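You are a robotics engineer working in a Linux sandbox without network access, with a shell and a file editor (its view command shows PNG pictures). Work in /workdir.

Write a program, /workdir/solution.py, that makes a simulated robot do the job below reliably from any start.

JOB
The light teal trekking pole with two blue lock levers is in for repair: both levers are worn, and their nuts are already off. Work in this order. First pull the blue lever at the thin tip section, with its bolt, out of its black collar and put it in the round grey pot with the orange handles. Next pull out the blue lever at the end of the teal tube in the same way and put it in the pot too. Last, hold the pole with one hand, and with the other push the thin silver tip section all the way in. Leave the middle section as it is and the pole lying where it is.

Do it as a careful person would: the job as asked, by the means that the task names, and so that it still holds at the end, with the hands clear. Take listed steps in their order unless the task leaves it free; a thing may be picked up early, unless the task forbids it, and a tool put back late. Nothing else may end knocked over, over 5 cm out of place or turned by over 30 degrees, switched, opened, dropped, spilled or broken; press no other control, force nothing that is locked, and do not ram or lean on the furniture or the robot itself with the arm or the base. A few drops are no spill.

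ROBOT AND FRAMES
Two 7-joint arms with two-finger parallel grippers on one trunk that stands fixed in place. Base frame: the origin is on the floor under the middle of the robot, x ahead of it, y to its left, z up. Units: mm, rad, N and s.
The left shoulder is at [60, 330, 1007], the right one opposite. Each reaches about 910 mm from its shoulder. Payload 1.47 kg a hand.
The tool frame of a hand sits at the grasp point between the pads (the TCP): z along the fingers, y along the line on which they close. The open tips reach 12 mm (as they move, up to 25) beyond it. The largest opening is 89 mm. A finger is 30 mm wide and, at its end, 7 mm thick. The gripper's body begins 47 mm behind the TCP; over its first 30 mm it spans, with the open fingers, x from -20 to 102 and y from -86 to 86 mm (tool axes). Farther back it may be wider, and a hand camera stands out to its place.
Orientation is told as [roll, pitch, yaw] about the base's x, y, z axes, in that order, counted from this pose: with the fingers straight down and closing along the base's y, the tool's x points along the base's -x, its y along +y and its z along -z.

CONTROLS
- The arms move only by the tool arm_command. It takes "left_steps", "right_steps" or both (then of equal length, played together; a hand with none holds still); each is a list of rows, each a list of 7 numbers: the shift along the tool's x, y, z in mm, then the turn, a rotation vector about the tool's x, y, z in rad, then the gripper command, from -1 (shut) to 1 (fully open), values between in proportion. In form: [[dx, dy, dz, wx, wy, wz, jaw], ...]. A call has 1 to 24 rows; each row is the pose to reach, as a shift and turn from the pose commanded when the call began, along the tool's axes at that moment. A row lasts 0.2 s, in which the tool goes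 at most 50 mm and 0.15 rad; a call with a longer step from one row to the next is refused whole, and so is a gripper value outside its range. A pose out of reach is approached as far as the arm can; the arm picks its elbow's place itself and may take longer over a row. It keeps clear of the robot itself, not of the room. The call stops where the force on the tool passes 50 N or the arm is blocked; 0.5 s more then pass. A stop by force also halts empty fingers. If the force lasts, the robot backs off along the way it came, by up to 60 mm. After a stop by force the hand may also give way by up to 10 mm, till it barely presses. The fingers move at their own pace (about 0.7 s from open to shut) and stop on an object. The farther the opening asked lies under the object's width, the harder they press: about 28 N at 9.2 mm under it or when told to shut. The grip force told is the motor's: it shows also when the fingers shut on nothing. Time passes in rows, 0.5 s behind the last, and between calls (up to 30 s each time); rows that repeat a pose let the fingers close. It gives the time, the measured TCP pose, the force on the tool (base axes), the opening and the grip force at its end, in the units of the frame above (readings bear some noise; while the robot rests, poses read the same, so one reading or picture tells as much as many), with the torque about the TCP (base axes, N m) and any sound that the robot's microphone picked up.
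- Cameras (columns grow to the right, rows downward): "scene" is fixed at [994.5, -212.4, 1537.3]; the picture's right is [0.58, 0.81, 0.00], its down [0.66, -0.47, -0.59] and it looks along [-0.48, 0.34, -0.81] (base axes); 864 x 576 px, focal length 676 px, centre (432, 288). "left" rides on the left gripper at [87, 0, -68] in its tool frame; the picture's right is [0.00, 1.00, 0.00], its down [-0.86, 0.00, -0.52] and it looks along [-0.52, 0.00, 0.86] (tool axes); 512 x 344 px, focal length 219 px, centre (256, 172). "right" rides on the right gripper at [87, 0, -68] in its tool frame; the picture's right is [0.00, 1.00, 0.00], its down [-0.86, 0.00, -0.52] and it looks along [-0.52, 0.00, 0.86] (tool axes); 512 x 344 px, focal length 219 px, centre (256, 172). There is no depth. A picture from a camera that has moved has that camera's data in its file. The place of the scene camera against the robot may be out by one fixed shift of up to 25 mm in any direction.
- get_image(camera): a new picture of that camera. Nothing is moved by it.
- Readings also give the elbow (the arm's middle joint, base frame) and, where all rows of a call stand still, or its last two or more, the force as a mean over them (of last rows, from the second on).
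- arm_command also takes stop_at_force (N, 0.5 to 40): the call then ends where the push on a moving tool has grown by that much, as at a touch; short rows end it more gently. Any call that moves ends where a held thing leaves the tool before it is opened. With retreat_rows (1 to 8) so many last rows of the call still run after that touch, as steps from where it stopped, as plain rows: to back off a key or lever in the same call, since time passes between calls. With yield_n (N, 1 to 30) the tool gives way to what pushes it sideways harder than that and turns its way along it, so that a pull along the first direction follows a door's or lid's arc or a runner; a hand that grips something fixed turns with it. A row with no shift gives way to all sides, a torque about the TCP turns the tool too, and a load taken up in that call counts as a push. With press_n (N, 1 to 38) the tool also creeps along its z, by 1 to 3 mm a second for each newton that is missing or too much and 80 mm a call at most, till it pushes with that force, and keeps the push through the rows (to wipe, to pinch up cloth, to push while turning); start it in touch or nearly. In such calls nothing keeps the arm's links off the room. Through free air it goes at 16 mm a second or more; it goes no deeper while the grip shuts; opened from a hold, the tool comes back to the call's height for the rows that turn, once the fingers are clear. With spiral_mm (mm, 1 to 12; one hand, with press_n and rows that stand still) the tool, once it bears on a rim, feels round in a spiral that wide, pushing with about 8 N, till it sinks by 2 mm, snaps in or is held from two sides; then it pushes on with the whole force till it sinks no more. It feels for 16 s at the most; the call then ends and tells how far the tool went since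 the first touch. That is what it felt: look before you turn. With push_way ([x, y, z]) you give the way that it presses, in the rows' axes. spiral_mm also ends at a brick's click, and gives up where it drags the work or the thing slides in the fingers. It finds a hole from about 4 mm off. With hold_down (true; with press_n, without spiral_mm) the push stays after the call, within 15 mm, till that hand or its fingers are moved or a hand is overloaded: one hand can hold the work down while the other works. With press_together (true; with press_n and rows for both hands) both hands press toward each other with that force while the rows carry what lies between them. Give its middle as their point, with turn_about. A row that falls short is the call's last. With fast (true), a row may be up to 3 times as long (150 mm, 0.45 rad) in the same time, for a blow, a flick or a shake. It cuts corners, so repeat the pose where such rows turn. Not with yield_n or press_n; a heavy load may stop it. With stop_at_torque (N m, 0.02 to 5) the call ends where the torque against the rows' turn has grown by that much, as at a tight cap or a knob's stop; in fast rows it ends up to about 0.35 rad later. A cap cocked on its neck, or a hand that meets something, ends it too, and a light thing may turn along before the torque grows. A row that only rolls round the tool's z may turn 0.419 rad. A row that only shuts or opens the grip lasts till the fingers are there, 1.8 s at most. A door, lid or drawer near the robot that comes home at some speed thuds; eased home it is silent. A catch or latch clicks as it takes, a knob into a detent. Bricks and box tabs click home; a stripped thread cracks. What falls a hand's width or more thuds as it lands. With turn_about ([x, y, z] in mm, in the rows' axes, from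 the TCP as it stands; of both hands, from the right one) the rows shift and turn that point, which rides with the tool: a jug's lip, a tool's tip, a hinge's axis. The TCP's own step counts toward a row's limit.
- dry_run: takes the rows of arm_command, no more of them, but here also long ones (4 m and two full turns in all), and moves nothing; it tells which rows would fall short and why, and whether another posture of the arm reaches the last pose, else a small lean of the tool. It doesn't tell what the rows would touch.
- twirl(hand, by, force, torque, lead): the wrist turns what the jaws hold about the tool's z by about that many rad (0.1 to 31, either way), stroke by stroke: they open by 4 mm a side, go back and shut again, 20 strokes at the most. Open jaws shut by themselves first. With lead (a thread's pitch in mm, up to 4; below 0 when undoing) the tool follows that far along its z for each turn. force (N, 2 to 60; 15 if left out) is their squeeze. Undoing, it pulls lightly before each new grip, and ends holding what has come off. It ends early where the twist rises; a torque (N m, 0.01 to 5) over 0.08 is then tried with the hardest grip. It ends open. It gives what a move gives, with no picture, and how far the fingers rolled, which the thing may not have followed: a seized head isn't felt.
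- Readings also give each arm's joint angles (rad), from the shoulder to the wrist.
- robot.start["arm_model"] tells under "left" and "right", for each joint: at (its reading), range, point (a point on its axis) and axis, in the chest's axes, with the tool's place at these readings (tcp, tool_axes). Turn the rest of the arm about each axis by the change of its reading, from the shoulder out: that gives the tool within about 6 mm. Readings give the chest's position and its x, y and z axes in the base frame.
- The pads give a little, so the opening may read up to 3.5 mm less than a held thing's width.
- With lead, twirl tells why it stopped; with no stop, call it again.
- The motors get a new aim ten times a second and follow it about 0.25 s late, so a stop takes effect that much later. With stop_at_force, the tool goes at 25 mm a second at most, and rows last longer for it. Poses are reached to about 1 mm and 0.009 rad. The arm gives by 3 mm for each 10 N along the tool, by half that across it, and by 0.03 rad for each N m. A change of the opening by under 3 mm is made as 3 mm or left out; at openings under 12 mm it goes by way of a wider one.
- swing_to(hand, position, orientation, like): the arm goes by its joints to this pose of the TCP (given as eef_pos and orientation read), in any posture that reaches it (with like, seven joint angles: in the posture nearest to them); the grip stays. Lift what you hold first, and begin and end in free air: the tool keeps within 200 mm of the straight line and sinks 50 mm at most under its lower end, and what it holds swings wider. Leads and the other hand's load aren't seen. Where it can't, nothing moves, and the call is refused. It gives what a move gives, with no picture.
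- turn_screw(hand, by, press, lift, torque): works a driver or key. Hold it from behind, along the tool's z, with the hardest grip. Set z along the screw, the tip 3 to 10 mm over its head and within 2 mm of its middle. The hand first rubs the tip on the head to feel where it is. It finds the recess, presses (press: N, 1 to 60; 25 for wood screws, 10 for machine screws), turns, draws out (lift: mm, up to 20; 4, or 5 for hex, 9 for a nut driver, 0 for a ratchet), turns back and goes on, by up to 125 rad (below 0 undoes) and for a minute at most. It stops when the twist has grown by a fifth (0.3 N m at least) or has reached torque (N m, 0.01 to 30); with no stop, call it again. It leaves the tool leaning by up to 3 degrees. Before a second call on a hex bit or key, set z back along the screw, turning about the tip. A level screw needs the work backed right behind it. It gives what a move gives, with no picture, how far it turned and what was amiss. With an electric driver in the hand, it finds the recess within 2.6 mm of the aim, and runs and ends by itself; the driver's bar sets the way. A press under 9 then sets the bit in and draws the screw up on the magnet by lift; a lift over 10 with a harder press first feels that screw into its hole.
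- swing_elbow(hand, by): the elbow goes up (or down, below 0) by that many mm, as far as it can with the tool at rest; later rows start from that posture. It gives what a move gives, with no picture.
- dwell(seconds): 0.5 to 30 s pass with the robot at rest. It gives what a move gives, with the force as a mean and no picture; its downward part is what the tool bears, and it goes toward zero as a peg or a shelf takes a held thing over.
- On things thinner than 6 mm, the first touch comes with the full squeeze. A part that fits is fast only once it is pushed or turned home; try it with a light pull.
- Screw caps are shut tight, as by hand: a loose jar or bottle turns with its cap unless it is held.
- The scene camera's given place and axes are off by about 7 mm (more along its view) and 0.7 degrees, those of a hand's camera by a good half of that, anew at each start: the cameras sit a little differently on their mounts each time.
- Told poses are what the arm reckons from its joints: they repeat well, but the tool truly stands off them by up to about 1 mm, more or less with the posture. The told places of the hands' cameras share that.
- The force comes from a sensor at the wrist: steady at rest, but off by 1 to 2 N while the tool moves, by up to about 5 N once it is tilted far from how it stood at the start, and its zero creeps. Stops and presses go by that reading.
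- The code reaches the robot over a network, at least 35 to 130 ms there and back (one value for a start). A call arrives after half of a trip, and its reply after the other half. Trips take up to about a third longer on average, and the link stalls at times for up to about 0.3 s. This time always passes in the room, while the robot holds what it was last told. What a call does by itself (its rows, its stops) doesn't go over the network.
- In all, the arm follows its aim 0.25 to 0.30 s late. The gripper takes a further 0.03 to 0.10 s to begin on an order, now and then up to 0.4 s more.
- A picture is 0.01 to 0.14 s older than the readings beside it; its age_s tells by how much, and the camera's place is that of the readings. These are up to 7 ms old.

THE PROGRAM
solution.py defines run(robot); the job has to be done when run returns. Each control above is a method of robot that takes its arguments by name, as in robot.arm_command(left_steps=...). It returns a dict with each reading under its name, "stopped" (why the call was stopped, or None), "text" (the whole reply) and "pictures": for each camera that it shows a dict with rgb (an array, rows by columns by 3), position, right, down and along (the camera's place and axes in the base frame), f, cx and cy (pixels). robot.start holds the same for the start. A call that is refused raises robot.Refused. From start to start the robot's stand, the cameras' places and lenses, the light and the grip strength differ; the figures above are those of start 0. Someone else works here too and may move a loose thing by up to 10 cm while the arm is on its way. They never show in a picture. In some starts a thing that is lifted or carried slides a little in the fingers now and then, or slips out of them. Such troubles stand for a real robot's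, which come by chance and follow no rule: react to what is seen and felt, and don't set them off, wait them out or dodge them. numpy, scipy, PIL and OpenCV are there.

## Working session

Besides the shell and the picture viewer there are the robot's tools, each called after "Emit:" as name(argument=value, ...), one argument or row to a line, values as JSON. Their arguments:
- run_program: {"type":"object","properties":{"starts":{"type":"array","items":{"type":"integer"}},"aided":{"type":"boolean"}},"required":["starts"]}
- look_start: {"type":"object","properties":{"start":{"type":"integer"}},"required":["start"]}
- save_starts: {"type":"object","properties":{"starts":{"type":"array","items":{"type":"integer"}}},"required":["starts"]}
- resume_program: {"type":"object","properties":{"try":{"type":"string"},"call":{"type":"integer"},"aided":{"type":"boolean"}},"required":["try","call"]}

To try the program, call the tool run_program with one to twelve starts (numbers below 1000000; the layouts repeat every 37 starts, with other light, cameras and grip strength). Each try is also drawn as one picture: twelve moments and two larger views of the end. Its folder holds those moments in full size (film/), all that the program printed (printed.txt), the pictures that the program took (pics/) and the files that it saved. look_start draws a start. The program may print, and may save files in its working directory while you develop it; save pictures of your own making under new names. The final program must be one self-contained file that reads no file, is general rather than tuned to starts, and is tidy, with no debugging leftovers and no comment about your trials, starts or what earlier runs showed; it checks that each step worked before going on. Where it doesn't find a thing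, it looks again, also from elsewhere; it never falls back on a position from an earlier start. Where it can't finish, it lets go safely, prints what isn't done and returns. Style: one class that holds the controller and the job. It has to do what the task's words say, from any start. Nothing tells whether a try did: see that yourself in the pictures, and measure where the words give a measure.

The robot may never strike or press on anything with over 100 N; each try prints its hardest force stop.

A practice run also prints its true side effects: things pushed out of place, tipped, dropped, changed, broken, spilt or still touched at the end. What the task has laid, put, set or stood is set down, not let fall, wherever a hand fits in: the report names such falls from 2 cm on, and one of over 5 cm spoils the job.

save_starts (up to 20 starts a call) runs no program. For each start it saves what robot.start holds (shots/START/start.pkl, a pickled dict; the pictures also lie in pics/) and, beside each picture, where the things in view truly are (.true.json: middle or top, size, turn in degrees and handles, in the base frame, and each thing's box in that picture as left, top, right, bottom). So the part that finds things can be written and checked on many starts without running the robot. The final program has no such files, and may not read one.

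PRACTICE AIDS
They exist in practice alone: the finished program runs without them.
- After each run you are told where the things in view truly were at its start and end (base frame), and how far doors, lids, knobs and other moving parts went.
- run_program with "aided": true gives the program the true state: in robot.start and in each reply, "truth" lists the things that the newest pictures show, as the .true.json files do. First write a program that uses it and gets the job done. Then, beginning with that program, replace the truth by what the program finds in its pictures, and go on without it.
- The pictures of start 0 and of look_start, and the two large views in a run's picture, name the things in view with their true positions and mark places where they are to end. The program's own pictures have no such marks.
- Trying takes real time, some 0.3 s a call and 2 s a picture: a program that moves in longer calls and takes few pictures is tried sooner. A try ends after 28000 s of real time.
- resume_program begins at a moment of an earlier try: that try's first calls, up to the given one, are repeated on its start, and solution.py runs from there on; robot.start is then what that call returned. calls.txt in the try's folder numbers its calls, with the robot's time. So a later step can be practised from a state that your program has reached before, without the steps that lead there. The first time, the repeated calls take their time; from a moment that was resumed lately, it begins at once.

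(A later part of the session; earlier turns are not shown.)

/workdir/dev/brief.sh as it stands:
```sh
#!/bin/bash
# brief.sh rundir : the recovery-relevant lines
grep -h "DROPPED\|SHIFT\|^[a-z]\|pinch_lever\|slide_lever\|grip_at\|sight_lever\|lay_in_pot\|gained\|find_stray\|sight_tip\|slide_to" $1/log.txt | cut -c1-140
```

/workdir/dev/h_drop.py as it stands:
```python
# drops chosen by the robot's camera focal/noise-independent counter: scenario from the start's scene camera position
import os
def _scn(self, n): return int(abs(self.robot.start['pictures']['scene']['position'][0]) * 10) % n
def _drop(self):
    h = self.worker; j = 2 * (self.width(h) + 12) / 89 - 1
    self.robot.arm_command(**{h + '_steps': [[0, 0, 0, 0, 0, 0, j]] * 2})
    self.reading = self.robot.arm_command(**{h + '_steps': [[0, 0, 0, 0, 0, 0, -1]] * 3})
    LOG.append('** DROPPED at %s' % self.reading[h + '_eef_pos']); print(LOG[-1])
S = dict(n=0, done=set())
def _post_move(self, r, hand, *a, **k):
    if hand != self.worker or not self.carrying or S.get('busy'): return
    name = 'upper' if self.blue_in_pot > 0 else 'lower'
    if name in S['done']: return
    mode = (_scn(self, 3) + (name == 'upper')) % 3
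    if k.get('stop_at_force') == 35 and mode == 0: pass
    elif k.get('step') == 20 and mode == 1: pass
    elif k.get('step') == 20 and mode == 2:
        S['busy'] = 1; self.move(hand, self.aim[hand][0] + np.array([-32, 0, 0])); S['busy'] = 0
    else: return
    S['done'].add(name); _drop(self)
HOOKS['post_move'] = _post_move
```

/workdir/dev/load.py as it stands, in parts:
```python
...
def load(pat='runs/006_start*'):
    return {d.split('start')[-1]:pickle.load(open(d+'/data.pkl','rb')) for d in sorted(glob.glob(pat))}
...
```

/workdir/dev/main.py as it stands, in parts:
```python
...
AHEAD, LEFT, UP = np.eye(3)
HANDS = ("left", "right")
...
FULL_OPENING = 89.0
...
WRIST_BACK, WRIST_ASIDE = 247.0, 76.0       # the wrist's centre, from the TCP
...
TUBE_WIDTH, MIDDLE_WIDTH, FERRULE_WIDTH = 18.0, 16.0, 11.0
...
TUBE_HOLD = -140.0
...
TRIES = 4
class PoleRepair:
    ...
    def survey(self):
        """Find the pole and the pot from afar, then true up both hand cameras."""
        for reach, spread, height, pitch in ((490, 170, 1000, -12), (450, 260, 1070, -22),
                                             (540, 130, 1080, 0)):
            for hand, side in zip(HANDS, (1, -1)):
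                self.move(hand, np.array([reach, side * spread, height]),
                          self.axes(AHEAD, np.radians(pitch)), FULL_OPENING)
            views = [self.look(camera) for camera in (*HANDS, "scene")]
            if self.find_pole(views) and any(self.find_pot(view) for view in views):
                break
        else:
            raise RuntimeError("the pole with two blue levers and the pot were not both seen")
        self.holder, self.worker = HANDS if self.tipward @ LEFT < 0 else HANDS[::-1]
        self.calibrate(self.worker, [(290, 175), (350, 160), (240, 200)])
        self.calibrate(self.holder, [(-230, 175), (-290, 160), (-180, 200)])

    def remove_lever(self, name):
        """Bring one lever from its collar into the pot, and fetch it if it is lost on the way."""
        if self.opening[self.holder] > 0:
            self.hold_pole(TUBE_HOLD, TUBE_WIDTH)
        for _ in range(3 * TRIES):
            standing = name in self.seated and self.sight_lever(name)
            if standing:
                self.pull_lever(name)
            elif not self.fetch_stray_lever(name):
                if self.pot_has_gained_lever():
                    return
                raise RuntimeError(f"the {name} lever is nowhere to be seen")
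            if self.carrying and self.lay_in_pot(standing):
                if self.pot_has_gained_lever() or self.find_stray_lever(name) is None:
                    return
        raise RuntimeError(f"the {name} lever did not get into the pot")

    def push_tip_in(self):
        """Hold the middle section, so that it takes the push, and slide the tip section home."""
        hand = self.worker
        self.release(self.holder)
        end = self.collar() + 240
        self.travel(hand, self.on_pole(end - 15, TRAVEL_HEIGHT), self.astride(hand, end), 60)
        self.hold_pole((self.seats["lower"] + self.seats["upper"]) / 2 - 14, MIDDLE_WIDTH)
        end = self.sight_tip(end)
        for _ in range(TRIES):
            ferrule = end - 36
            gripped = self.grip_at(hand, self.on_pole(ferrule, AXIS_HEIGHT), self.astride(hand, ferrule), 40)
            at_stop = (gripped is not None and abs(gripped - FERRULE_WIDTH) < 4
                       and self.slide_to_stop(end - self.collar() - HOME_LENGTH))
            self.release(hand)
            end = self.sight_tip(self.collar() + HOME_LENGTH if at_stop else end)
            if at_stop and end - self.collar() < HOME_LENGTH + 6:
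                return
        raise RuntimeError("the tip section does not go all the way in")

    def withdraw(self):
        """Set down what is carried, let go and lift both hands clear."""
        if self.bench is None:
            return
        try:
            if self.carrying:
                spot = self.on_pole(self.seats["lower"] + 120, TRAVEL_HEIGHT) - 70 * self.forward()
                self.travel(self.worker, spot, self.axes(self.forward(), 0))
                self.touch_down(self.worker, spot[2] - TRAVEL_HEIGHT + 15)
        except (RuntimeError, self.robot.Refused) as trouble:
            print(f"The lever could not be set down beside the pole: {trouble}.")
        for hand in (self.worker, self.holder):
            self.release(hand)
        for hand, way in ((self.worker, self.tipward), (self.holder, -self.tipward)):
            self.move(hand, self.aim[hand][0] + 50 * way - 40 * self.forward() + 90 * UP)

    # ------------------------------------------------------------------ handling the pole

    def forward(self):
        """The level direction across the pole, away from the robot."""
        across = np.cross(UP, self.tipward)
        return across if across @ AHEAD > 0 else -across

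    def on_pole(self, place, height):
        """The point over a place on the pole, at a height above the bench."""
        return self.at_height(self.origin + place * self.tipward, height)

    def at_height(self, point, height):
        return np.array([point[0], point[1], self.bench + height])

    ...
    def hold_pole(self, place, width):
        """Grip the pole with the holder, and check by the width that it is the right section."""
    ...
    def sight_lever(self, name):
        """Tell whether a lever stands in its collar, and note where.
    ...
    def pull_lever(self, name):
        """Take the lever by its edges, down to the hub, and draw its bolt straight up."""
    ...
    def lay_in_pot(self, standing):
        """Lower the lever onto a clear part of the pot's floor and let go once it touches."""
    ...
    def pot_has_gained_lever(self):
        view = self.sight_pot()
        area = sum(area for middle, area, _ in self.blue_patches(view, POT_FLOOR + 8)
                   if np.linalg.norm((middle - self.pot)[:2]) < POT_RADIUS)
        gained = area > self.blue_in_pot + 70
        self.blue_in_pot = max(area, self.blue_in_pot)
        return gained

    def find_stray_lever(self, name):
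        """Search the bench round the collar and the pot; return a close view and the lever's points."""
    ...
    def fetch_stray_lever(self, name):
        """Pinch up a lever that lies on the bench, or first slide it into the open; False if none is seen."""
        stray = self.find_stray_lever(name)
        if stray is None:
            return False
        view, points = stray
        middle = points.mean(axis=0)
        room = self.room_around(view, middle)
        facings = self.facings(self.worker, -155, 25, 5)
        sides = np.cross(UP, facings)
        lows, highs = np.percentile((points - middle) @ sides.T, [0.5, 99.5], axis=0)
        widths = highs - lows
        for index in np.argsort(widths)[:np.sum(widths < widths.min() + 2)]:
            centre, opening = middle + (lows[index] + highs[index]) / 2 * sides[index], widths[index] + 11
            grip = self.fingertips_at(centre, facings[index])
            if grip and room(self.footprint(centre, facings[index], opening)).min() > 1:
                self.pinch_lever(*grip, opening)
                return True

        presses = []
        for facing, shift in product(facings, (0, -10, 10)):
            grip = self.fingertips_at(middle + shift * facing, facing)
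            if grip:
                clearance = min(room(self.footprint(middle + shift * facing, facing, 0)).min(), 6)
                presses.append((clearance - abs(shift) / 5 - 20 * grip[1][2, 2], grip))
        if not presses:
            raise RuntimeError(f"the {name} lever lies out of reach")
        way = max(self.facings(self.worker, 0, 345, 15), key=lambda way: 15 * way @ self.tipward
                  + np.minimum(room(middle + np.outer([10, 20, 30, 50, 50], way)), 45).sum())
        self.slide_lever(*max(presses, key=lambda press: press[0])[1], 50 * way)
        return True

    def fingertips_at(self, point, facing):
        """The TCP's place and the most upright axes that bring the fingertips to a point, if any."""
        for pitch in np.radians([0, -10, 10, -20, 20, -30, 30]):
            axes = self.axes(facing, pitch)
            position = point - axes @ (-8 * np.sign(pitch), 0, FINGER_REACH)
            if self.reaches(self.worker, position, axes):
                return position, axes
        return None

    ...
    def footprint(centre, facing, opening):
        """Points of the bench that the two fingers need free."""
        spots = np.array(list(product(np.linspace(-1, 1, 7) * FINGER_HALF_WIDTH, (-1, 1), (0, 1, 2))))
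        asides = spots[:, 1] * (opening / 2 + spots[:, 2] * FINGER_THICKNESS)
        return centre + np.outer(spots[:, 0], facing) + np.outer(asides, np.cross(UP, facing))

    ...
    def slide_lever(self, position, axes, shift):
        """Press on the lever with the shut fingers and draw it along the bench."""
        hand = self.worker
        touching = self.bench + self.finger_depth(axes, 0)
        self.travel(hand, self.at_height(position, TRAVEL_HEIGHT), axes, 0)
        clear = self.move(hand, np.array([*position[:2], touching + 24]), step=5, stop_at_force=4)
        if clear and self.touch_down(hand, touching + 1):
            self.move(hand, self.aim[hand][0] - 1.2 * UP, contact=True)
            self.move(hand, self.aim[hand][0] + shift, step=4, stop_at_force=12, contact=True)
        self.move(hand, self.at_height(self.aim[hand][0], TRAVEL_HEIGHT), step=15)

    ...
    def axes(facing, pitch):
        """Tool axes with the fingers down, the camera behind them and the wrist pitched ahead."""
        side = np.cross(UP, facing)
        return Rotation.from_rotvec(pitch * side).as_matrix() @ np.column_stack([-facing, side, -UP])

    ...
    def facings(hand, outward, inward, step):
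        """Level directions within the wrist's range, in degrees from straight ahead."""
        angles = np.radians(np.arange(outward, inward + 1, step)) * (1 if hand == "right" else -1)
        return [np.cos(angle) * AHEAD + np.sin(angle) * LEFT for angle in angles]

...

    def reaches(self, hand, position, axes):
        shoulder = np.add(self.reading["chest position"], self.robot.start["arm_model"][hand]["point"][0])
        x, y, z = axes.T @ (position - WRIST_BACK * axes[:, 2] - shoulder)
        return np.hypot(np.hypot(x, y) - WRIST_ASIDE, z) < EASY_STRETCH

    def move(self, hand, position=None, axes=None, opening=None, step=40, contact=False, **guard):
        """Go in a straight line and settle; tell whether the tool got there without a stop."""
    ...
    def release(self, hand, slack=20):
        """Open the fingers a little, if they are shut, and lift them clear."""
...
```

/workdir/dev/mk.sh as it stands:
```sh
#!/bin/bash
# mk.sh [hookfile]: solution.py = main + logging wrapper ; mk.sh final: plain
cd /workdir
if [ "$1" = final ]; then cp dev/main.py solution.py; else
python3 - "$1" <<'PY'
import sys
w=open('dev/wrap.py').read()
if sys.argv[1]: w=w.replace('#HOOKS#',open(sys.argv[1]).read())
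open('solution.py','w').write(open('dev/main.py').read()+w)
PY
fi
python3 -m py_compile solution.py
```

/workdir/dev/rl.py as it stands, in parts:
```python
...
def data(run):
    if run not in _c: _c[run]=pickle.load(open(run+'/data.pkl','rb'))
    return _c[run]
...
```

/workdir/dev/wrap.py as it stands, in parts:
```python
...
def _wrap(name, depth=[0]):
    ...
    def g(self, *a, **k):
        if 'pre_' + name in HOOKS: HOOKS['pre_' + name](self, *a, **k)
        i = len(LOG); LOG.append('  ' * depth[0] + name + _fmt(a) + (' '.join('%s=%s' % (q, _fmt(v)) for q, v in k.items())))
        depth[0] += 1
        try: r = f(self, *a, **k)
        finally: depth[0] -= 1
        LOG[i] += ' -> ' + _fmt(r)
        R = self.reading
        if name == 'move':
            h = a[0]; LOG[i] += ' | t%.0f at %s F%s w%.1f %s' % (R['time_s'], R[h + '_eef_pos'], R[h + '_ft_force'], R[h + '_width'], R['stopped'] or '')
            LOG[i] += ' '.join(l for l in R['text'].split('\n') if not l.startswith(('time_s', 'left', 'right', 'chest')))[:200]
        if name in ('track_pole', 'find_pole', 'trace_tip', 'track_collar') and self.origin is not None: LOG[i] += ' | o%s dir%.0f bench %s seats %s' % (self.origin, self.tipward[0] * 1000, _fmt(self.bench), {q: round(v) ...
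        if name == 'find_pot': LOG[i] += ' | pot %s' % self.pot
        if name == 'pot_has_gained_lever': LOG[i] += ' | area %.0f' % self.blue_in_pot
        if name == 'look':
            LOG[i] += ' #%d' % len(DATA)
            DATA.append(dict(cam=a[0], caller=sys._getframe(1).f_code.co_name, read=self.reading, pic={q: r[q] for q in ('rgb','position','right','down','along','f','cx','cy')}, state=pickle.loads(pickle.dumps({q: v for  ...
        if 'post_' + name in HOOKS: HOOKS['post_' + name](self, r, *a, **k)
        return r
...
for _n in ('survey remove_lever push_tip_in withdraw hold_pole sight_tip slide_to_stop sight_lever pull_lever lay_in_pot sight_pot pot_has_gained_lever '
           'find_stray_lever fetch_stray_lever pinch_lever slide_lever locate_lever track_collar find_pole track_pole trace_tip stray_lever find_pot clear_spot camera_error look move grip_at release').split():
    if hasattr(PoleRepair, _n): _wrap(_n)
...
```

Emit:
run_program(
  starts=[47,48,49],
)

```text
start 47: the program ran to its end; ended at 288 s after 186 calls; force stops 0; side effects: none; picture: runs/012_start47/film.png
truly, at the start (base frame, mm): pole twelve middle section middle [670.0, 115.0, 722.0], slid to 80.0 (shut 0.0, open 340.0); worn lower lock lever middle [653.0, -63.0, 728.0], turned -90.0 degrees; camping pot middle [525.0, 31.0, 730.0], turned -90.0 degrees; number twelve trekking pole middle [667.0, 297.0, 729.0], turned -90.0 degrees; pole twelve lower section middle [670.0, -60.0, 721.0], slid to 150.0 (shut 0.0, open 330.0); pole twelve worn lower lever handle middle [649.0, -64.0, 741.0], turned to 110.0 degrees (shut 0.0, open 110.0); white spare lever handle middle [511.0, -8.0, 722.0], turned to 110.0 degrees (shut 0.0, open 110.0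); white spare lever middle [515.0, 5.0, 722.0], turned -79.0 degrees; wrist strap middle [787.0, -155.0, 715.0]; bare lock bolt middle [547.0, 38.0, 732.0], turned -90.0 degrees; pole twelve lower thumb nut middle [495.0, 10.0, 714.0], turned -90.0 degrees; lock collar middle [559.0, 44.0, 725.0], turned -90.0 degrees; pole twelve worn upper lever handle middle [649.0, 57.0, 742.0], turned to 110.0 degrees (shut 0.0, open 110.0); wrist strap middle [824.0, -245.0, 716.0]; pole twelve upper thumb nut middle [485.0, 35.0, 714.0], turned -90.0 degrees; wrist strap middle [826.0, -86.0, 716.0]
truly, at the end (base frame, mm): pole twelve middle section middle [670.0, 116.0, 722.0], slid to 79.4 (shut 0.0, open 340.0); camping pot middle [525.0, 31.0, 730.0], turned -90.0 degrees; number twelve trekking pole middle [665.0, 298.0, 729.0], turned -89.0 degrees; worn upper lock lever middle [635.0, 89.0, 711.0], turned -100.0 degrees; pole twelve lower section middle [672.0, -59.0, 721.0], slid to 150.0 (shut 0.0, open 330.0); pole twelve worn upper lever handle middle [621.0, 91.0, 711.0], turned to 93.6 degrees (shut 0.0, open 110.0); lock collar middle [559.0, 44.0, 725.0], turned -90.0 degrees; bare lock bolt middle [546.0, 38.0, 732.0], turned -90.0 degrees; cam pad middle [522.0, 72.0, 714.0], turned -48.0 degrees; pole twelve worn lower lever handle middle [546.0, 5.0, 716.0], turned to 107.0 degrees (shut 0.0, open 110.0); outer pot handle middle [478.0, 97.0, 732.0], turned to 0.0 degrees (shut 0.0, open 115.0); spare thumb nut middle [498.0, 49.0, 714.0], turned -68.0 degrees; white spare lever middle [515.0, 5.0, 722.0], turned -78.0 degrees; inner pot handle middle [468.0, 79.0, 732.0], turned to 0.0 degrees (shut 0.0, open 115.0); white spare lever handle middle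 [511.0, -8.0, 722.0], turned to 110.0 degrees (shut 0.0, open 110.0); pole twelve upper thumb nut middle [485.0, 35.0, 714.0], turned -90.0 degrees
truly, parts that move: pole twelve middle section slides from 0 (shut) to 340 (open) mm: 80 at the start, 79.4 to 80 on the way, 79.4 at the end; pole twelve lower section slides from 0 (shut) to 330 (open) mm: 150 at the start, 150 to 150 on the way, 150 at the end; pole twelve worn lower lever handle turns from 0 (shut) to 110 (open) degrees: 110 at the start, 107 to 110 on the way, 107 at the end; white spare lever handle turns from 0 (shut) to 110 (open) degrees: 110 at the start, 110 to 110 on the way, 110 at the end; pole twelve worn upper lever handle turns from 0 (shut) to 110 (open) degrees: 110 at the start, 93.6 to 110 on the way, 93.6 at the end; outer pot handle turns from 0 (shut) to 115 (open) degrees: 0 at the start, 0 to 0 on the way, 0 at the end; inner pot handle turns from 0 (shut) to 115 (open) degrees: 0 at the start, 0 to 0 on the way, 0 at the end; spares drawer slides from 0 (shut) to 300 (open) mm: 0 at the start, 0 to 0 on the way, 0 at the end
** DROPPED at [609.9, -63.8, 820.1]
** DROPPED at [641.9, 57.5, 790.7]
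The right hand falls short of [590.  44. 945.].
The right hand falls short of [638.  95. 859.].
The right hand falls short of [613.  94. 820.].
The right hand falls short of [590.  44. 945.].
The right hand falls short of [641.  95. 859.].
The right hand falls short of [618.  94. 820.].
The right hand falls short of [590.  44. 945.].
The right hand falls short of [637.  95. 859.].
The right hand falls short of [617.  96. 820.].
The right hand falls short of [590.  44. 945.].
The right hand falls short of [639.  96. 859.].
The right hand falls short of [617.  94. 820.].
The right hand falls short of [590.  44. 945.].
The right hand falls short of [637.  95. 859.].
The right hand falls short of [613.  94. 820.].
The right hand falls short of [590.  44. 945.].
The right hand falls short of [641.  95. 859.].
The right hand falls short of [618.  94. 820.].
The right hand falls short of [590.  44. 945.].
The right hand falls short of [638.  95. 859.].
The right hand falls short of [617.  96. 820.].
The right hand falls short of [590.  44. 945.].
The right hand falls short of [639.  96. 859.].
The right hand falls short of [617.  94. 820.].
The right hand falls short of [590.  44. 945.].
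The right hand falls short of [637.  95. 859.].
The right hand falls short of [613.  95. 820.].
Stopped: the upper lever did not get into the pot. Not done: the teal tube's lever into the pot; pushing the tip section in

start 48: the program ran to its end; ended at 354 s after 167 calls; force stops 0; side effects: none; picture: runs/012_start48/film.png
truly, at the start (base frame, mm): pole twelve middle section middle [670.0, 15.0, 722.0], slid to 80.0 (shut 0.0, open 340.0); camping pot middle [525.0, -69.0, 730.0], turned -90.0 degrees; number twelve trekking pole middle [667.0, 197.0, 729.0], turned -90.0 degrees; pole twelve lower section middle [670.0, -160.0, 721.0], slid to 150.0 (shut 0.0, open 330.0); pole twelve worn lower lever handle middle [649.0, -164.0, 741.0], turned to 110.0 degrees (shut 0.0, open 110.0); outer pot handle middle [478.0, -3.0, 732.0], turned to 0.0 degrees (shut 0.0, open 115.0); inner pot handle middle [468.0, -21.0, 732.0], turned to 0.0 degrees (shut 0.0, open 115.0); white spare lever handle middle [511.0, -108.0, 722.0], turned to 110.0 degrees (shut 0.0, open 110.0); white spare lever middle [515.0, -95.0, 722.0], turned -79.0 degrees; bare lock bolt middle [547.0, -62.0, 732.0], turned -90.0 degrees; cam pad middle [522.0, -28.0, 714.0], turned -48.0 degrees; pole twelve lower thumb nut middle [495.0, -90.0, 714.0], turned -90.0 degrees; spare thumb nut middle [498.0, -51.0, 714.0], turned -68.0 degrees; lock collar middle [559.0, -56.0, 725.0], turned -90.0 degrees; pole twelve upper thumb nut middle [485.0, -65.0, 714.0], turned -90.0 degrees; pole twelve worn upper lever handle middle [649.0, -43.0, 742.0], turned to 110.0 degrees (shut 0.0, open 110.0)
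truly, at the end (base frame, mm): pole twelve middle section middle [670.0, 18.0, 722.0], slid to 79.6 (shut 0.0, open 340.0); camping pot middle [525.0, -69.0, 730.0], turned -90.0 degrees; number twelve trekking pole middle [667.0, 200.0, 729.0], turned -90.0 degrees; worn upper lock lever middle [615.0, -20.0, 712.0], turned -143.0 degrees; pole twelve lower section middle [671.0, -157.0, 721.0], slid to 150.0 (shut 0.0, open 330.0); bare lock bolt middle [546.0, -62.0, 732.0], turned -90.0 degrees; lock collar middle [559.0, -56.0, 725.0], turned -90.0 degrees; white spare lever middle [515.0, -95.0, 722.0], turned -78.0 degrees; pole twelve worn lower lever handle middle [547.0, -97.0, 717.0], turned to 109.5 degrees (shut 0.0, open 110.0); cam pad middle [522.0, -28.0, 714.0], turned -48.0 degrees; outer pot handle middle [478.0, -3.0, 732.0], turned to 0.0 degrees (shut 0.0, open 115.0); white spare lever handle middle [511.0, -108.0, 722.0], turned to 110.0 degrees (shut 0.0, open 110.0); inner pot handle middle [468.0, -21.0, 732.0], turned to 0.0 degrees (shut 0.0, open 115.0); spare thumb nut middle [498.0, -51.0, 714.0], turned -68.0 degrees; pole twelve worn upper lever handle middle [607.0, -9.0, 712.0], turned to 100.1 degrees (shut 0.0, open 110.0); pole twelve lower thumb nut middle [495.0, -90.0, 714.0], turned -90.0 degrees
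truly, parts that move: pole twelve middle section slides from 0 (shut) to 340 (open) mm: 80 at the start, 79.6 to 80.6 on the way, 79.6 at the end; pole twelve lower section slides from 0 (shut) to 330 (open) mm: 150 at the start, 150 to 150 on the way, 150 at the end; pole twelve worn lower lever handle turns from 0 (shut) to 110 (open) degrees: 110 at the start, 109.5 to 110 on the way, 109.5 at the end; outer pot handle turns from 0 (shut) to 115 (open) degrees: 0 at the start, 0 to 0 on the way, 0 at the end; inner pot handle turns from 0 (shut) to 115 (open) degrees: 0 at the start, 0 to 0 on the way, 0 at the end; white spare lever handle turns from 0 (shut) to 110 (open) degrees: 110 at the start, 110 to 110 on the way, 110 at the end; pole twelve worn upper lever handle turns from 0 (shut) to 110 (open) degrees: 110 at the start, 100.1 to 110 on the way, 100.1 at the end; spares drawer slides from 0 (shut) to 300 (open) mm: 0 at the start, 0 to 0 on the way, 0 at the end
** DROPPED at [641.1, -164.3, 791.0]
** DROPPED at [642.0, -42.9, 820.4]
Stopped: the upper lever did not get into the pot. Not done: the teal tube's lever into the pot; pushing the tip section in

start 49: the program ran to its end; ended at 262 s after 143 calls; force stops 0; side effects: none; picture: runs/012_start49/film.png
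truly, at the start (base frame, mm): pole twelve middle section middle [720.0, 65.0, 722.0], slid to 80.0 (shut 0.0, open 340.0); camping pot middle [575.0, -19.0, 730.0], turned -90.0 degrees; number twelve trekking pole middle [717.0, 247.0, 729.0], turned -90.0 degrees; pole twelve lower section middle [720.0, -110.0, 721.0], slid to 150.0 (shut 0.0, open 330.0); white spare lever handle middle [561.0, -58.0, 722.0], turned to 110.0 degrees (shut 0.0, open 110.0); white spare lever middle [565.0, -45.0, 722.0], turned -79.0 degrees; pole twelve lower thumb nut middle [545.0, -40.0, 714.0], turned -90.0 degrees; pole twelve upper thumb nut middle [535.0, -15.0, 714.0], turned -90.0 degrees; inner pot handle middle [518.0, 29.0, 732.0], turned to 0.0 degrees (shut 0.0, open 115.0); bare lock bolt middle [597.0, -12.0, 732.0], turned -90.0 degrees; spare thumb nut middle [548.0, -1.0, 714.0], turned -68.0 degrees; outer pot handle middle [528.0, 47.0, 732.0], turned to 0.0 degrees (shut 0.0, open 115.0); lock collar middle [609.0, -6.0, 725.0], turned -90.0 degrees; cam pad middle [572.0, 22.0, 714.0], turned -48.0 degrees; pole twelve worn lower lever handle middle [699.0, -114.0, 741.0], turned to 110.0 degrees (shut 0.0, open 110.0); pole twelve worn upper lever handle middle [699.0, 7.0, 742.0], turned to 110.0 degrees (shut 0.0, open 110.0)
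truly, at the end (base frame, mm): pole twelve middle section middle [718.0, 65.0, 722.0], slid to 80.3 (shut 0.0, open 340.0); camping pot middle [575.0, -19.0, 730.0], turned -90.0 degrees; number twelve trekking pole middle [715.0, 248.0, 729.0], turned -90.0 degrees; worn upper lock lever middle [590.0, -39.0, 722.0], turned -138.0 degrees; pole twelve lower section middle [718.0, 40.0, 722.0], slid to 0.0 (shut 0.0, open 330.0); bare lock bolt middle [596.0, -12.0, 732.0], turned -90.0 degrees; lock collar middle [609.0, -6.0, 725.0], turned -90.0 degrees; pole twelve worn upper lever handle middle [598.0, -49.0, 723.0], turned to 109.9 degrees (shut 0.0, open 110.0); pole twelve worn lower lever handle middle [603.0, -52.0, 715.0], turned to 70.5 degrees (shut 0.0, open 110.0); cam pad middle [572.0, 22.0, 714.0], turned -48.0 degrees; white spare lever middle [565.0, -45.0, 722.0], turned -79.0 degrees; white spare lever handle middle [561.0, -58.0, 722.0], turned to 110.0 degrees (shut 0.0, open 110.0); outer pot handle middle [528.0, 47.0, 732.0], turned to 0.0 degrees (shut 0.0, open 115.0); spare thumb nut middle [548.0, -1.0, 714.0], turned -68.0 degrees; inner pot handle middle [518.0, 29.0, 732.0], turned to 0.0 degrees (shut 0.0, open 115.0); pole twelve lower thumb nut middle [545.0, -40.0, 714.0], turned -90.0 degrees
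truly, parts that move: pole twelve middle section slides from 0 (shut) to 340 (open) mm: 80 at the start, 80 to 80.3 on the way, 80.3 at the end; pole twelve lower section slides from 0 (shut) to 330 (open) mm: 150 at the start, -0 to 150 on the way, 0 at the end; white spare lever handle turns from 0 (shut) to 110 (open) degrees: 110 at the start, 110 to 110 on the way, 110 at the end; inner pot handle turns from 0 (shut) to 115 (open) degrees: 0 at the start, 0 to 0 on the way, 0 at the end; outer pot handle turns from 0 (shut) to 115 (open) degrees: 0 at the start, 0 to 0 on the way, 0 at the end; pole twelve worn lower lever handle turns from 0 (shut) to 110 (open) degrees: 110 at the start, 69.4 to 110 on the way, 70.5 at the end; pole twelve worn upper lever handle turns from 0 (shut) to 110 (open) degrees: 110 at the start, 109.9 to 110 on the way, 109.9 at the end; spares drawer slides from 0 (shut) to 300 (open) mm: 0 at the start, 0 to 0 on the way, 0 at the end
** DROPPED at [689.0, -113.6, 819.8]
** DROPPED at [657.8, 7.5, 820.3]
Done: both levers are in the pot and the tip section is in.
```

```bash
cd /workdir && dev/brief.sh runs/012_start48 | sed 's/(view,pts/(/' | cut -c1-120| sed -n '3,50p'; echo; dev/brief.sh runs/012_start49 | grep "pinch\|slide_l\|grip_at(right\|DROP"; grep -m3 "False |.*590" runs/012_start47/log.txt | cut -c1-400;  grep -m2 "move(right,\[613.*False" runs/012_start47/log.txt | cut -c1-400; grep -m1 -A7 slide_lever runs/012_start48/log.txt | cut -c1-150
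```

```text
    grip_at(left,[671.5 120.1 719.6],R[ 0. 30. 90.],48) -> 17.9
  sight_lever(lower) -> True
** DROPPED at [641.1, -164.3, 791.0]
  sight_lever(lower) -> False
    find_stray_lever(lower) -> ([ 552.2 -188.3  715.7])
    pinch_lever([ 552.2 -188.2  740.2],R[   0.    0. -145.],27.7) -> None
      grip_at(right,[ 552.2 -188.2  740.2],R[   0.    0. -145.],27.7)gap=0.5 -> 19.8
  lay_in_pot(False) -> True
  pot_has_gained_lever() -> True | area 484
remove_lever(upper)
  sight_lever(upper) -> True
** DROPPED at [642.0, -42.9, 820.4]
    find_stray_lever(upper) -> ([605.7 -29.2 715.7])
    slide_lever([613.9 -23.4 740.2],R[   0.    0. -145.],[12.9 48.3  0. ]) -> None
    find_stray_lever(upper) -> ([604.9 -28.  715.7])
    slide_lever([613.6 -23.  740.2],R[   0.    0. -150.],[12.9 48.3  0. ]) -> None
    find_stray_lever(upper) -> ([602.  -20.1 715.7])
    slide_lever([610.2 -14.4 740.2],R[   0.    0. -145.],[12.9 48.3  0. ]) -> None
    find_stray_lever(upper) -> ([601.   -3.6 715.7])
    slide_lever([601.   -3.6 740.2],R[   0.    0. -140.],[12.9 48.3  0. ]) -> None
    find_stray_lever(upper) -> ([601.   -3.4 715.7])
    slide_lever([601.   -3.4 740.2],R[   0.    0. -140.],[12.9 48.3  0. ]) -> None
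    find_stray_lever(upper) -> ([601.1  -3.5 715.7])
    slide_lever([601.1  -3.5 740.2],R[   0.    0. -140.],[12.9 48.3  0. ]) -> None
    find_stray_lever(upper) -> ([601.1  -3.7 715.7])
    slide_lever([601.1  -3.7 740.2],R[   0.    0. -140.],[12.9 48.3  0. ]) -> None
    find_stray_lever(upper) -> ([600.8  -3.3 715.7])
    slide_lever([600.8  -3.3 740.2],R[   0.    0. -140.],[12.9 48.3  0. ]) -> None
    find_stray_lever(upper) -> ([600.9  -3.5 715.7])
    slide_lever([600.9  -3.5 740.2],R[   0.    0. -140.],[12.9 48.3  0. ]) -> None
    find_stray_lever(upper) -> ([601.1  -3.7 715.7])
    slide_lever([601.1  -3.7 740.2],R[   0.    0. -140.],[12.9 48.3  0. ]) -> None
    find_stray_lever(upper) -> ([601.   -3.7 715.7])
    slide_lever([601.   -3.7 740.2],R[   0.    0. -135.],[12.9 48.3  0. ]) -> None
withdraw() -> None

** DROPPED at [689.0, -113.6, 819.8]
    pinch_lever([ 653.2 -111.9  739.5],R[0. 0. 5.],28.9) -> None
      grip_at(right,[ 653.2 -111.9  739.5],R[0. 0. 5.],28.9)gap=0.5 -> 19.6
** DROPPED at [657.8, 7.5, 820.3]
    slide_lever([688.9 -55.7 739.5],R[   0.    0. -110.],[-25.  -43.3  -0. ]) -> None
    pinch_lever([669.  -88.1 739.5],R[  0.   0. -85.],29.0) -> None
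      grip_at(right,[669.  -88.1 739.5],R[  0.   0. -85.],29.0)gap=0.5 -> 0.0
    pinch_lever([ 640.7 -121.7  739.5],R[ 0.  0. 10.],28.7) -> None
      grip_at(right,[ 640.7 -121.7  739.5],R[ 0.  0. 10.],28.7)gap=0.5 -> 20.3
  grip_at(right,[ 717.3 -327.5  721.6],R[ -0.  30. -90.],40) -> 10.4
      move(right,[613.8  91.6 733.5])step=2 stop_at_force=2.5 -> False | t168 at [614.7, 92.0, 740.6] F[0.2, -0.1, 0.6] w0.0 stopped in row 11 (right hand): the force on the tool changed by as much as was asked; the commanded pose now lies on the row's line, as far along as the tool gotstopped in row 11 (right hand): the force on the tool changed by as much as was asked; the commanded pose now lie
      move(right,[613.3  94.4 820. ],R[   0.    0. -155.],0) -> False | t187 at [616.4, 97.6, 823.2] F[0.0, -0.1, 0.0] w0.0 
    slide_lever([613.9 -23.4 740.2],R[   0.    0. -145.],[12.9 48.3  0. ]) -> None
      move(right,[613.9 -23.4 820.7],R[   0.    0. -145.],0) -> True | t133 at [613.7, -23.3, 820.7] F[-0.3, 0.1, -0.1] w0.0 
      move(right,[613.9 -23.4 757.2])step=5 stop_at_force=4 -> True | t137 at [613.9, -23.6, 757.5] F[-0.1, 0.0, 0.0] w0.0 
      move(right,[613.9 -23.4 734.2])step=2 stop_at_force=2.5 -> False | t140 at [614.2, -23.3, 737.0] F[-0.4, -0.1, 0.2] w0.0 stopped in row 13 (righ
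      move(right,[614.2 -23.3 735.8])contact=True -> True | t142 at [614.3, -23.0, 736.6] F[-0.1, 0.4, 1.1] w0.0 
      move(right,[627.1  25.  735.8])step=4 stop_at_force=12 contact=True -> True | t146 at [627.6, 24.9, 736.1] F[-0.3, 0.2, 0.0] w0.0 
      move(right,[627.1  25.  820.7])step=15 -> True | t148 at [627.2, 24.9, 821.0] F[0.0, 0.1, 0.1] w0.0 
  fetch_stray_lever(upper) -> True
```

```bash
cd /workdir && sed -n '/DROPPED at .641/,$p' runs/012_start47/log.txt | grep "move\|slide_l" | cut -c1-135 | sed -n '4,24p'; python3 - <<'EOF'
import pickle
D=pickle.load(open('runs/012_start47/data.pkl','rb'))
for e in D[-14:-10]: print(e['read']['right_eef_pos'],e['read']['right_orientation'],e['read']['right_joint angles'],e['read']['right_elbow'])
ST=pickle.load(open('shots/0/start.pkl','rb')); print(ST['arm_model']['right']['range'])
EOF
```

```text
      move(right,[646.2  18.6 940. ],R[  0. -15.  -0.],45) -> True | t121 at [646.5, 19.0, 940.1] F[0.0, -0.3, 0.0] w44.7 
      move(right,[647.2  98.4 940. ],R[ -0. -15.  -0.],45) -> True | t123 at [647.6, 98.4, 940.4] F[-0.1, -0.2, 0.0] w44.7 
      move(right,[590.2  43.5 945.3],R[  0. -10.   0.],45) -> True | t125 at [589.6, 43.7, 944.8] F[0.1, -0.1, 0.0] w44.7 
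      move(right,[643.6  68.  858.8],R[  0. -10.   0.],45) -> True | t127 at [643.8, 68.1, 858.5] F[0.0, -0.2, 0.2] w44.7 
    slide_lever([626.2  72.2 739.5],R[   0.    0. -150.],[12.9 48.3  0. ]) -> None
      move(right,[626.2  72.2 820. ],R[   0.    0. -150.],0) -> True | t134 at [626.7, 72.1, 820.3] F[0.0, -0.1, -0.1] w0.0 
      move(right,[626.2  72.2 756.5])step=5 stop_at_force=4 -> True | t138 at [626.2, 72.7, 756.1] F[0.0, -0.1, 0.2] w0.0 
      move(right,[626.2  72.2 733.5])step=2 stop_at_force=2.5 -> False | t141 at [626.4, 72.2, 740.7] F[0.2, -0.1, 1.0] w0.0 stopped in
      move(right,[626.4  72.2 739.5])contact=True -> True | t142 at [626.4, 72.2, 740.7] F[-0.1, -0.4, 2.6] w0.0 
      move(right,[639.3 120.5 739.5])step=4 stop_at_force=12 contact=True -> True | t146 at [635.6, 109.8, 740.6] F[0.0, -0.1, -0.2] w0
      move(right,[639.3 120.5 820. ])step=15 -> False | t148 at [635.0, 107.2, 820.2] F[0.0, 0.0, 0.0] w0.0 
      move(right,[590.2  43.5 945.3],R[  0. -10.   0.],45) -> True | t156 at [590.8, 43.6, 945.3] F[0.1, -0.3, 0.0] w45.3 
      move(right,[637.7  91.5 858.8],R[  0. -10.   0.],45) -> True | t158 at [638.3, 91.6, 858.4] F[0.0, -0.2, 0.1] w45.3 
    slide_lever([613.8  91.6 739.5],R[  0.   0. -50.],[ 0. 50.  0.]) -> None
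      move(right,[613.8  91.6 820. ],R[  0.   0. -50.],0) -> True | t161 at [614.3, 91.9, 819.9] F[0.1, 0.0, 0.1] w0.0 
      move(right,[613.8  91.6 756.5])step=5 stop_at_force=4 -> True | t165 at [614.1, 91.8, 756.6] F[0.1, -0.1, 0.2] w0.0 
      move(right,[613.8  91.6 733.5])step=2 stop_at_force=2.5 -> False | t168 at [614.7, 92.0, 740.6] F[0.2, -0.1, 0.6] w0.0 stopped in
      move(right,[614.7  92.  739.4])contact=True -> True | t169 at [614.3, 92.2, 740.8] F[0.1, -0.6, 2.8] w0.0 
      move(right,[614.7 142.  739.4])step=4 stop_at_force=12 contact=True -> True | t174 at [612.7, 140.7, 739.9] F[0.2, -0.3, 0.2] w0.
      move(right,[614.7 142.  820. ])step=15 -> False | t175 at [612.8, 140.7, 739.9] F[0.2, -0.2, 0.2] w0.0 
      move(right,[612.8 140.7 820. ])step=20 -> True | t178 at [611.0, 140.0, 819.6] F[-0.1, 0.0, 0.1] w0.0 
[632.0, 96.9, 842.5] [0.0, -0.149, -0.609] [0.661, 1.515, -0.436, -0.059, 0.295, 1.641, -1.859] [306.9, -166.0, 976.0]
[636.7, 98.5, 848.2] [-0.005, -0.15, -0.407] [0.654, 1.513, -0.429, -0.07, 0.295, 1.627, -2.063] [308.1, -168.0, 976.0]
[632.5, 99.6, 828.2] [0.059, -0.068, -1.082] [0.639, 1.536, -0.449, -0.065, 0.375, 1.616, -1.4] [309.9, -172.9, 970.0]
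[638.9, 100.0, 842.4] [0.033, -0.12, -0.6] [0.646, 1.508, -0.504, -0.044, 0.401, 1.606, -1.885] [311.1, -173.0, 979.9]
[[-3.05433, 3.05433], [-2.02458, 2.05949], [-3.05433, 3.05433], [-0.05236, 3.15905], [-3.05433, 3.05433], [-1.65806, 3.10669], [-3.05433, 3.05433]]
```

```bash
cd /workdir && python3 - <<'EOF'
s=open('dev/main.py').read()
def rep(a,b):
    global s
    assert s.count(a)==1,(s.count(a),a)
    s=s.replace(a,b)
def sub(a,b,new):
    global s
    i=s.index(a); j=s.index(b,i+1); s=s[:i]+new+s[j:]
rep('''        self.holder, self.worker = HANDS if self.tipward @ LEFT < 0 else HANDS[::-1]
''','''        self.holder, self.worker = HANDS if self.tipward @ LEFT < 0 else HANDS[::-1]
''')
sub('    def remove_lever','    def push_tip_in','''    def remove_lever(self, name):
        """Bring one lever from its collar into the pot, and fetch it if it is lost on the way."""
        worker = self.worker
        for _ in range(3 * TRIES):
            if name in self.seated and self.opening[self.holder] > 0:
                self.hold_pole(TUBE_HOLD, TUBE_WIDTH)
            standing = name in self.seated and self.sight_lever(name)
            if standing:
                self.pull_lever(name)
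            elif not self.fetch_stray_lever(name):
                if self.pot_has_gained_lever():
                    break
                raise RuntimeError(f"the {name} lever is nowhere to be seen")
            if self.carrying and self.lay_in_pot(standing):
                if self.pot_has_gained_lever() or self.find_stray_lever(name) is None:
                    break
        else:
            raise RuntimeError(f"the {name} lever did not get into the pot")
        if self.worker != worker:
            self.swap_hands()

''')
rep('''        for hand in (self.worker, self.holder):
            self.release(hand)
        for hand, way in ((self.worker, self.tipward), (self.holder, -self.tipward)):
            self.move(hand, self.aim[hand][0] + 50 * way - 40 * self.forward() + 90 * UP)
''','''        for hand in (self.worker, self.holder):
            self.release(hand)
        for hand in (self.worker, self.holder):
            self.park(hand)

    def park(self, hand):
        """Let go and take a hand back to its own side, high over the bench."""
        self.release(hand)
        spot = self.at_height(self.shoulder(hand) + 400 * AHEAD, 260)
        if np.linalg.norm(self.aim[hand][0] - spot) > 20:
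            self.move(hand, (self.aim[hand][0] + spot) / 2)
            self.move(hand, spot, self.axes(AHEAD, 0), FULL_OPENING)

    def swap_hands(self):
        self.park(self.worker)
        self.holder, self.worker = self.worker, self.holder
''')
rep('''        """Pinch up a lever that lies on the bench, or first slide it into the open; False if none is seen."""
        stray = self.find_stray_lever(name)
        if stray is None:
            return False
        view, points = stray
        middle = points.mean(axis=0)
''','''        """Pinch up a lever that lies on the bench, or first slide it into the open; False if none is seen."""
        stray = self.find_stray_lever(name)
        if stray is None:
            return False
        view, points = stray
        middle = points.mean(axis=0)
        self.park(self.holder)
        own, other = (np.linalg.norm(middle - self.shoulder(hand)) for hand in (self.worker, self.holder))
        if other < own - 30:
            self.swap_hands()
            return True

''')
sub('        presses = []\n','    def fingertips_at','''        presses = []
        for facing, shift in product(self.facings(self.worker, -100, 20, 10), (0, -9, 9)):
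            grip = self.fingertips_at(middle + shift * facing, facing)
            needed = self.footprint(middle + shift * facing, facing, 0)
            if grip:
                presses.append((min(room(needed).min(), 5) - abs(shift) / 5 - 20 * grip[1][2, 2], grip, needed))
        if not presses:
            raise RuntimeError(f"the {name} lever lies out of reach")
        _, grip, needed = max(presses, key=lambda press: press[0])
        way = max(self.facings(self.worker, 0, 345, 15), key=lambda way: -5 * way @ AHEAD + sum(
            min(room(needed + length * way).min(), length / 2) for length in (6, 15, 30, 50)))
        self.slide_lever(*grip, 50 * way)
        return True

''')
rep('''            self.move(hand, self.aim[hand][0] - 1.2 * UP, contact=True)
            self.move(hand, self.aim[hand][0] + shift, step=4, stop_at_force=12, contact=True)
''','''            self.move(hand, contact=True, press_n=5)
            self.move(hand, self.aim[hand][0] + shift, step=4, contact=True, press_n=5)
''')
rep('''    def reaches(self, hand, position, axes):
        shoulder = np.add(self.reading["chest position"], self.robot.start["arm_model"][hand]["point"][0])
        x, y, z = axes.T @ (position - WRIST_BACK * axes[:, 2] - shoulder)
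''','''    def shoulder(self, hand):
        return np.add(self.reading["chest position"], self.robot.start["arm_model"][hand]["point"][0])

    def reaches(self, hand, position, axes):
        x, y, z = axes.T @ (position - WRIST_BACK * axes[:, 2] - self.shoulder(hand))
''')
open('dev/main.py','w').write(s)
w=open('dev/wrap.py').read()
w=w.replace("fetch_stray_lever pinch","park swap_hands fetch_stray_lever pinch")
w=w.replace("if not l.startswith(('time_s', 'left', 'right', 'chest')))[:200]","if not l.startswith(('time_s', 'left', 'right', 'chest', 'stopped')))[:200]")
open('dev/wrap.py','w').write(w)
EOF
python3 -c "
import pickle; print(pickle.load(open('/workdir/shots/0/start.pkl','rb'))['arm_model']['right']['point'])"; sed -i 's/grep -h "DROPPED/grep -h "swap\\|DROPPED/' dev/brief.sh; dev/mk.sh dev/h_drop.py
```

```text
[[60.0, -330.0, 0.0], [60.0, -330.0, 0.0], [-6.3, -402.3, 276.1], [33.9, -373.3, 293.3], [314.2, -162.1, 306.8], [314.2, -162.1, 306.8], [374.3, -115.5, 209.9]]
```

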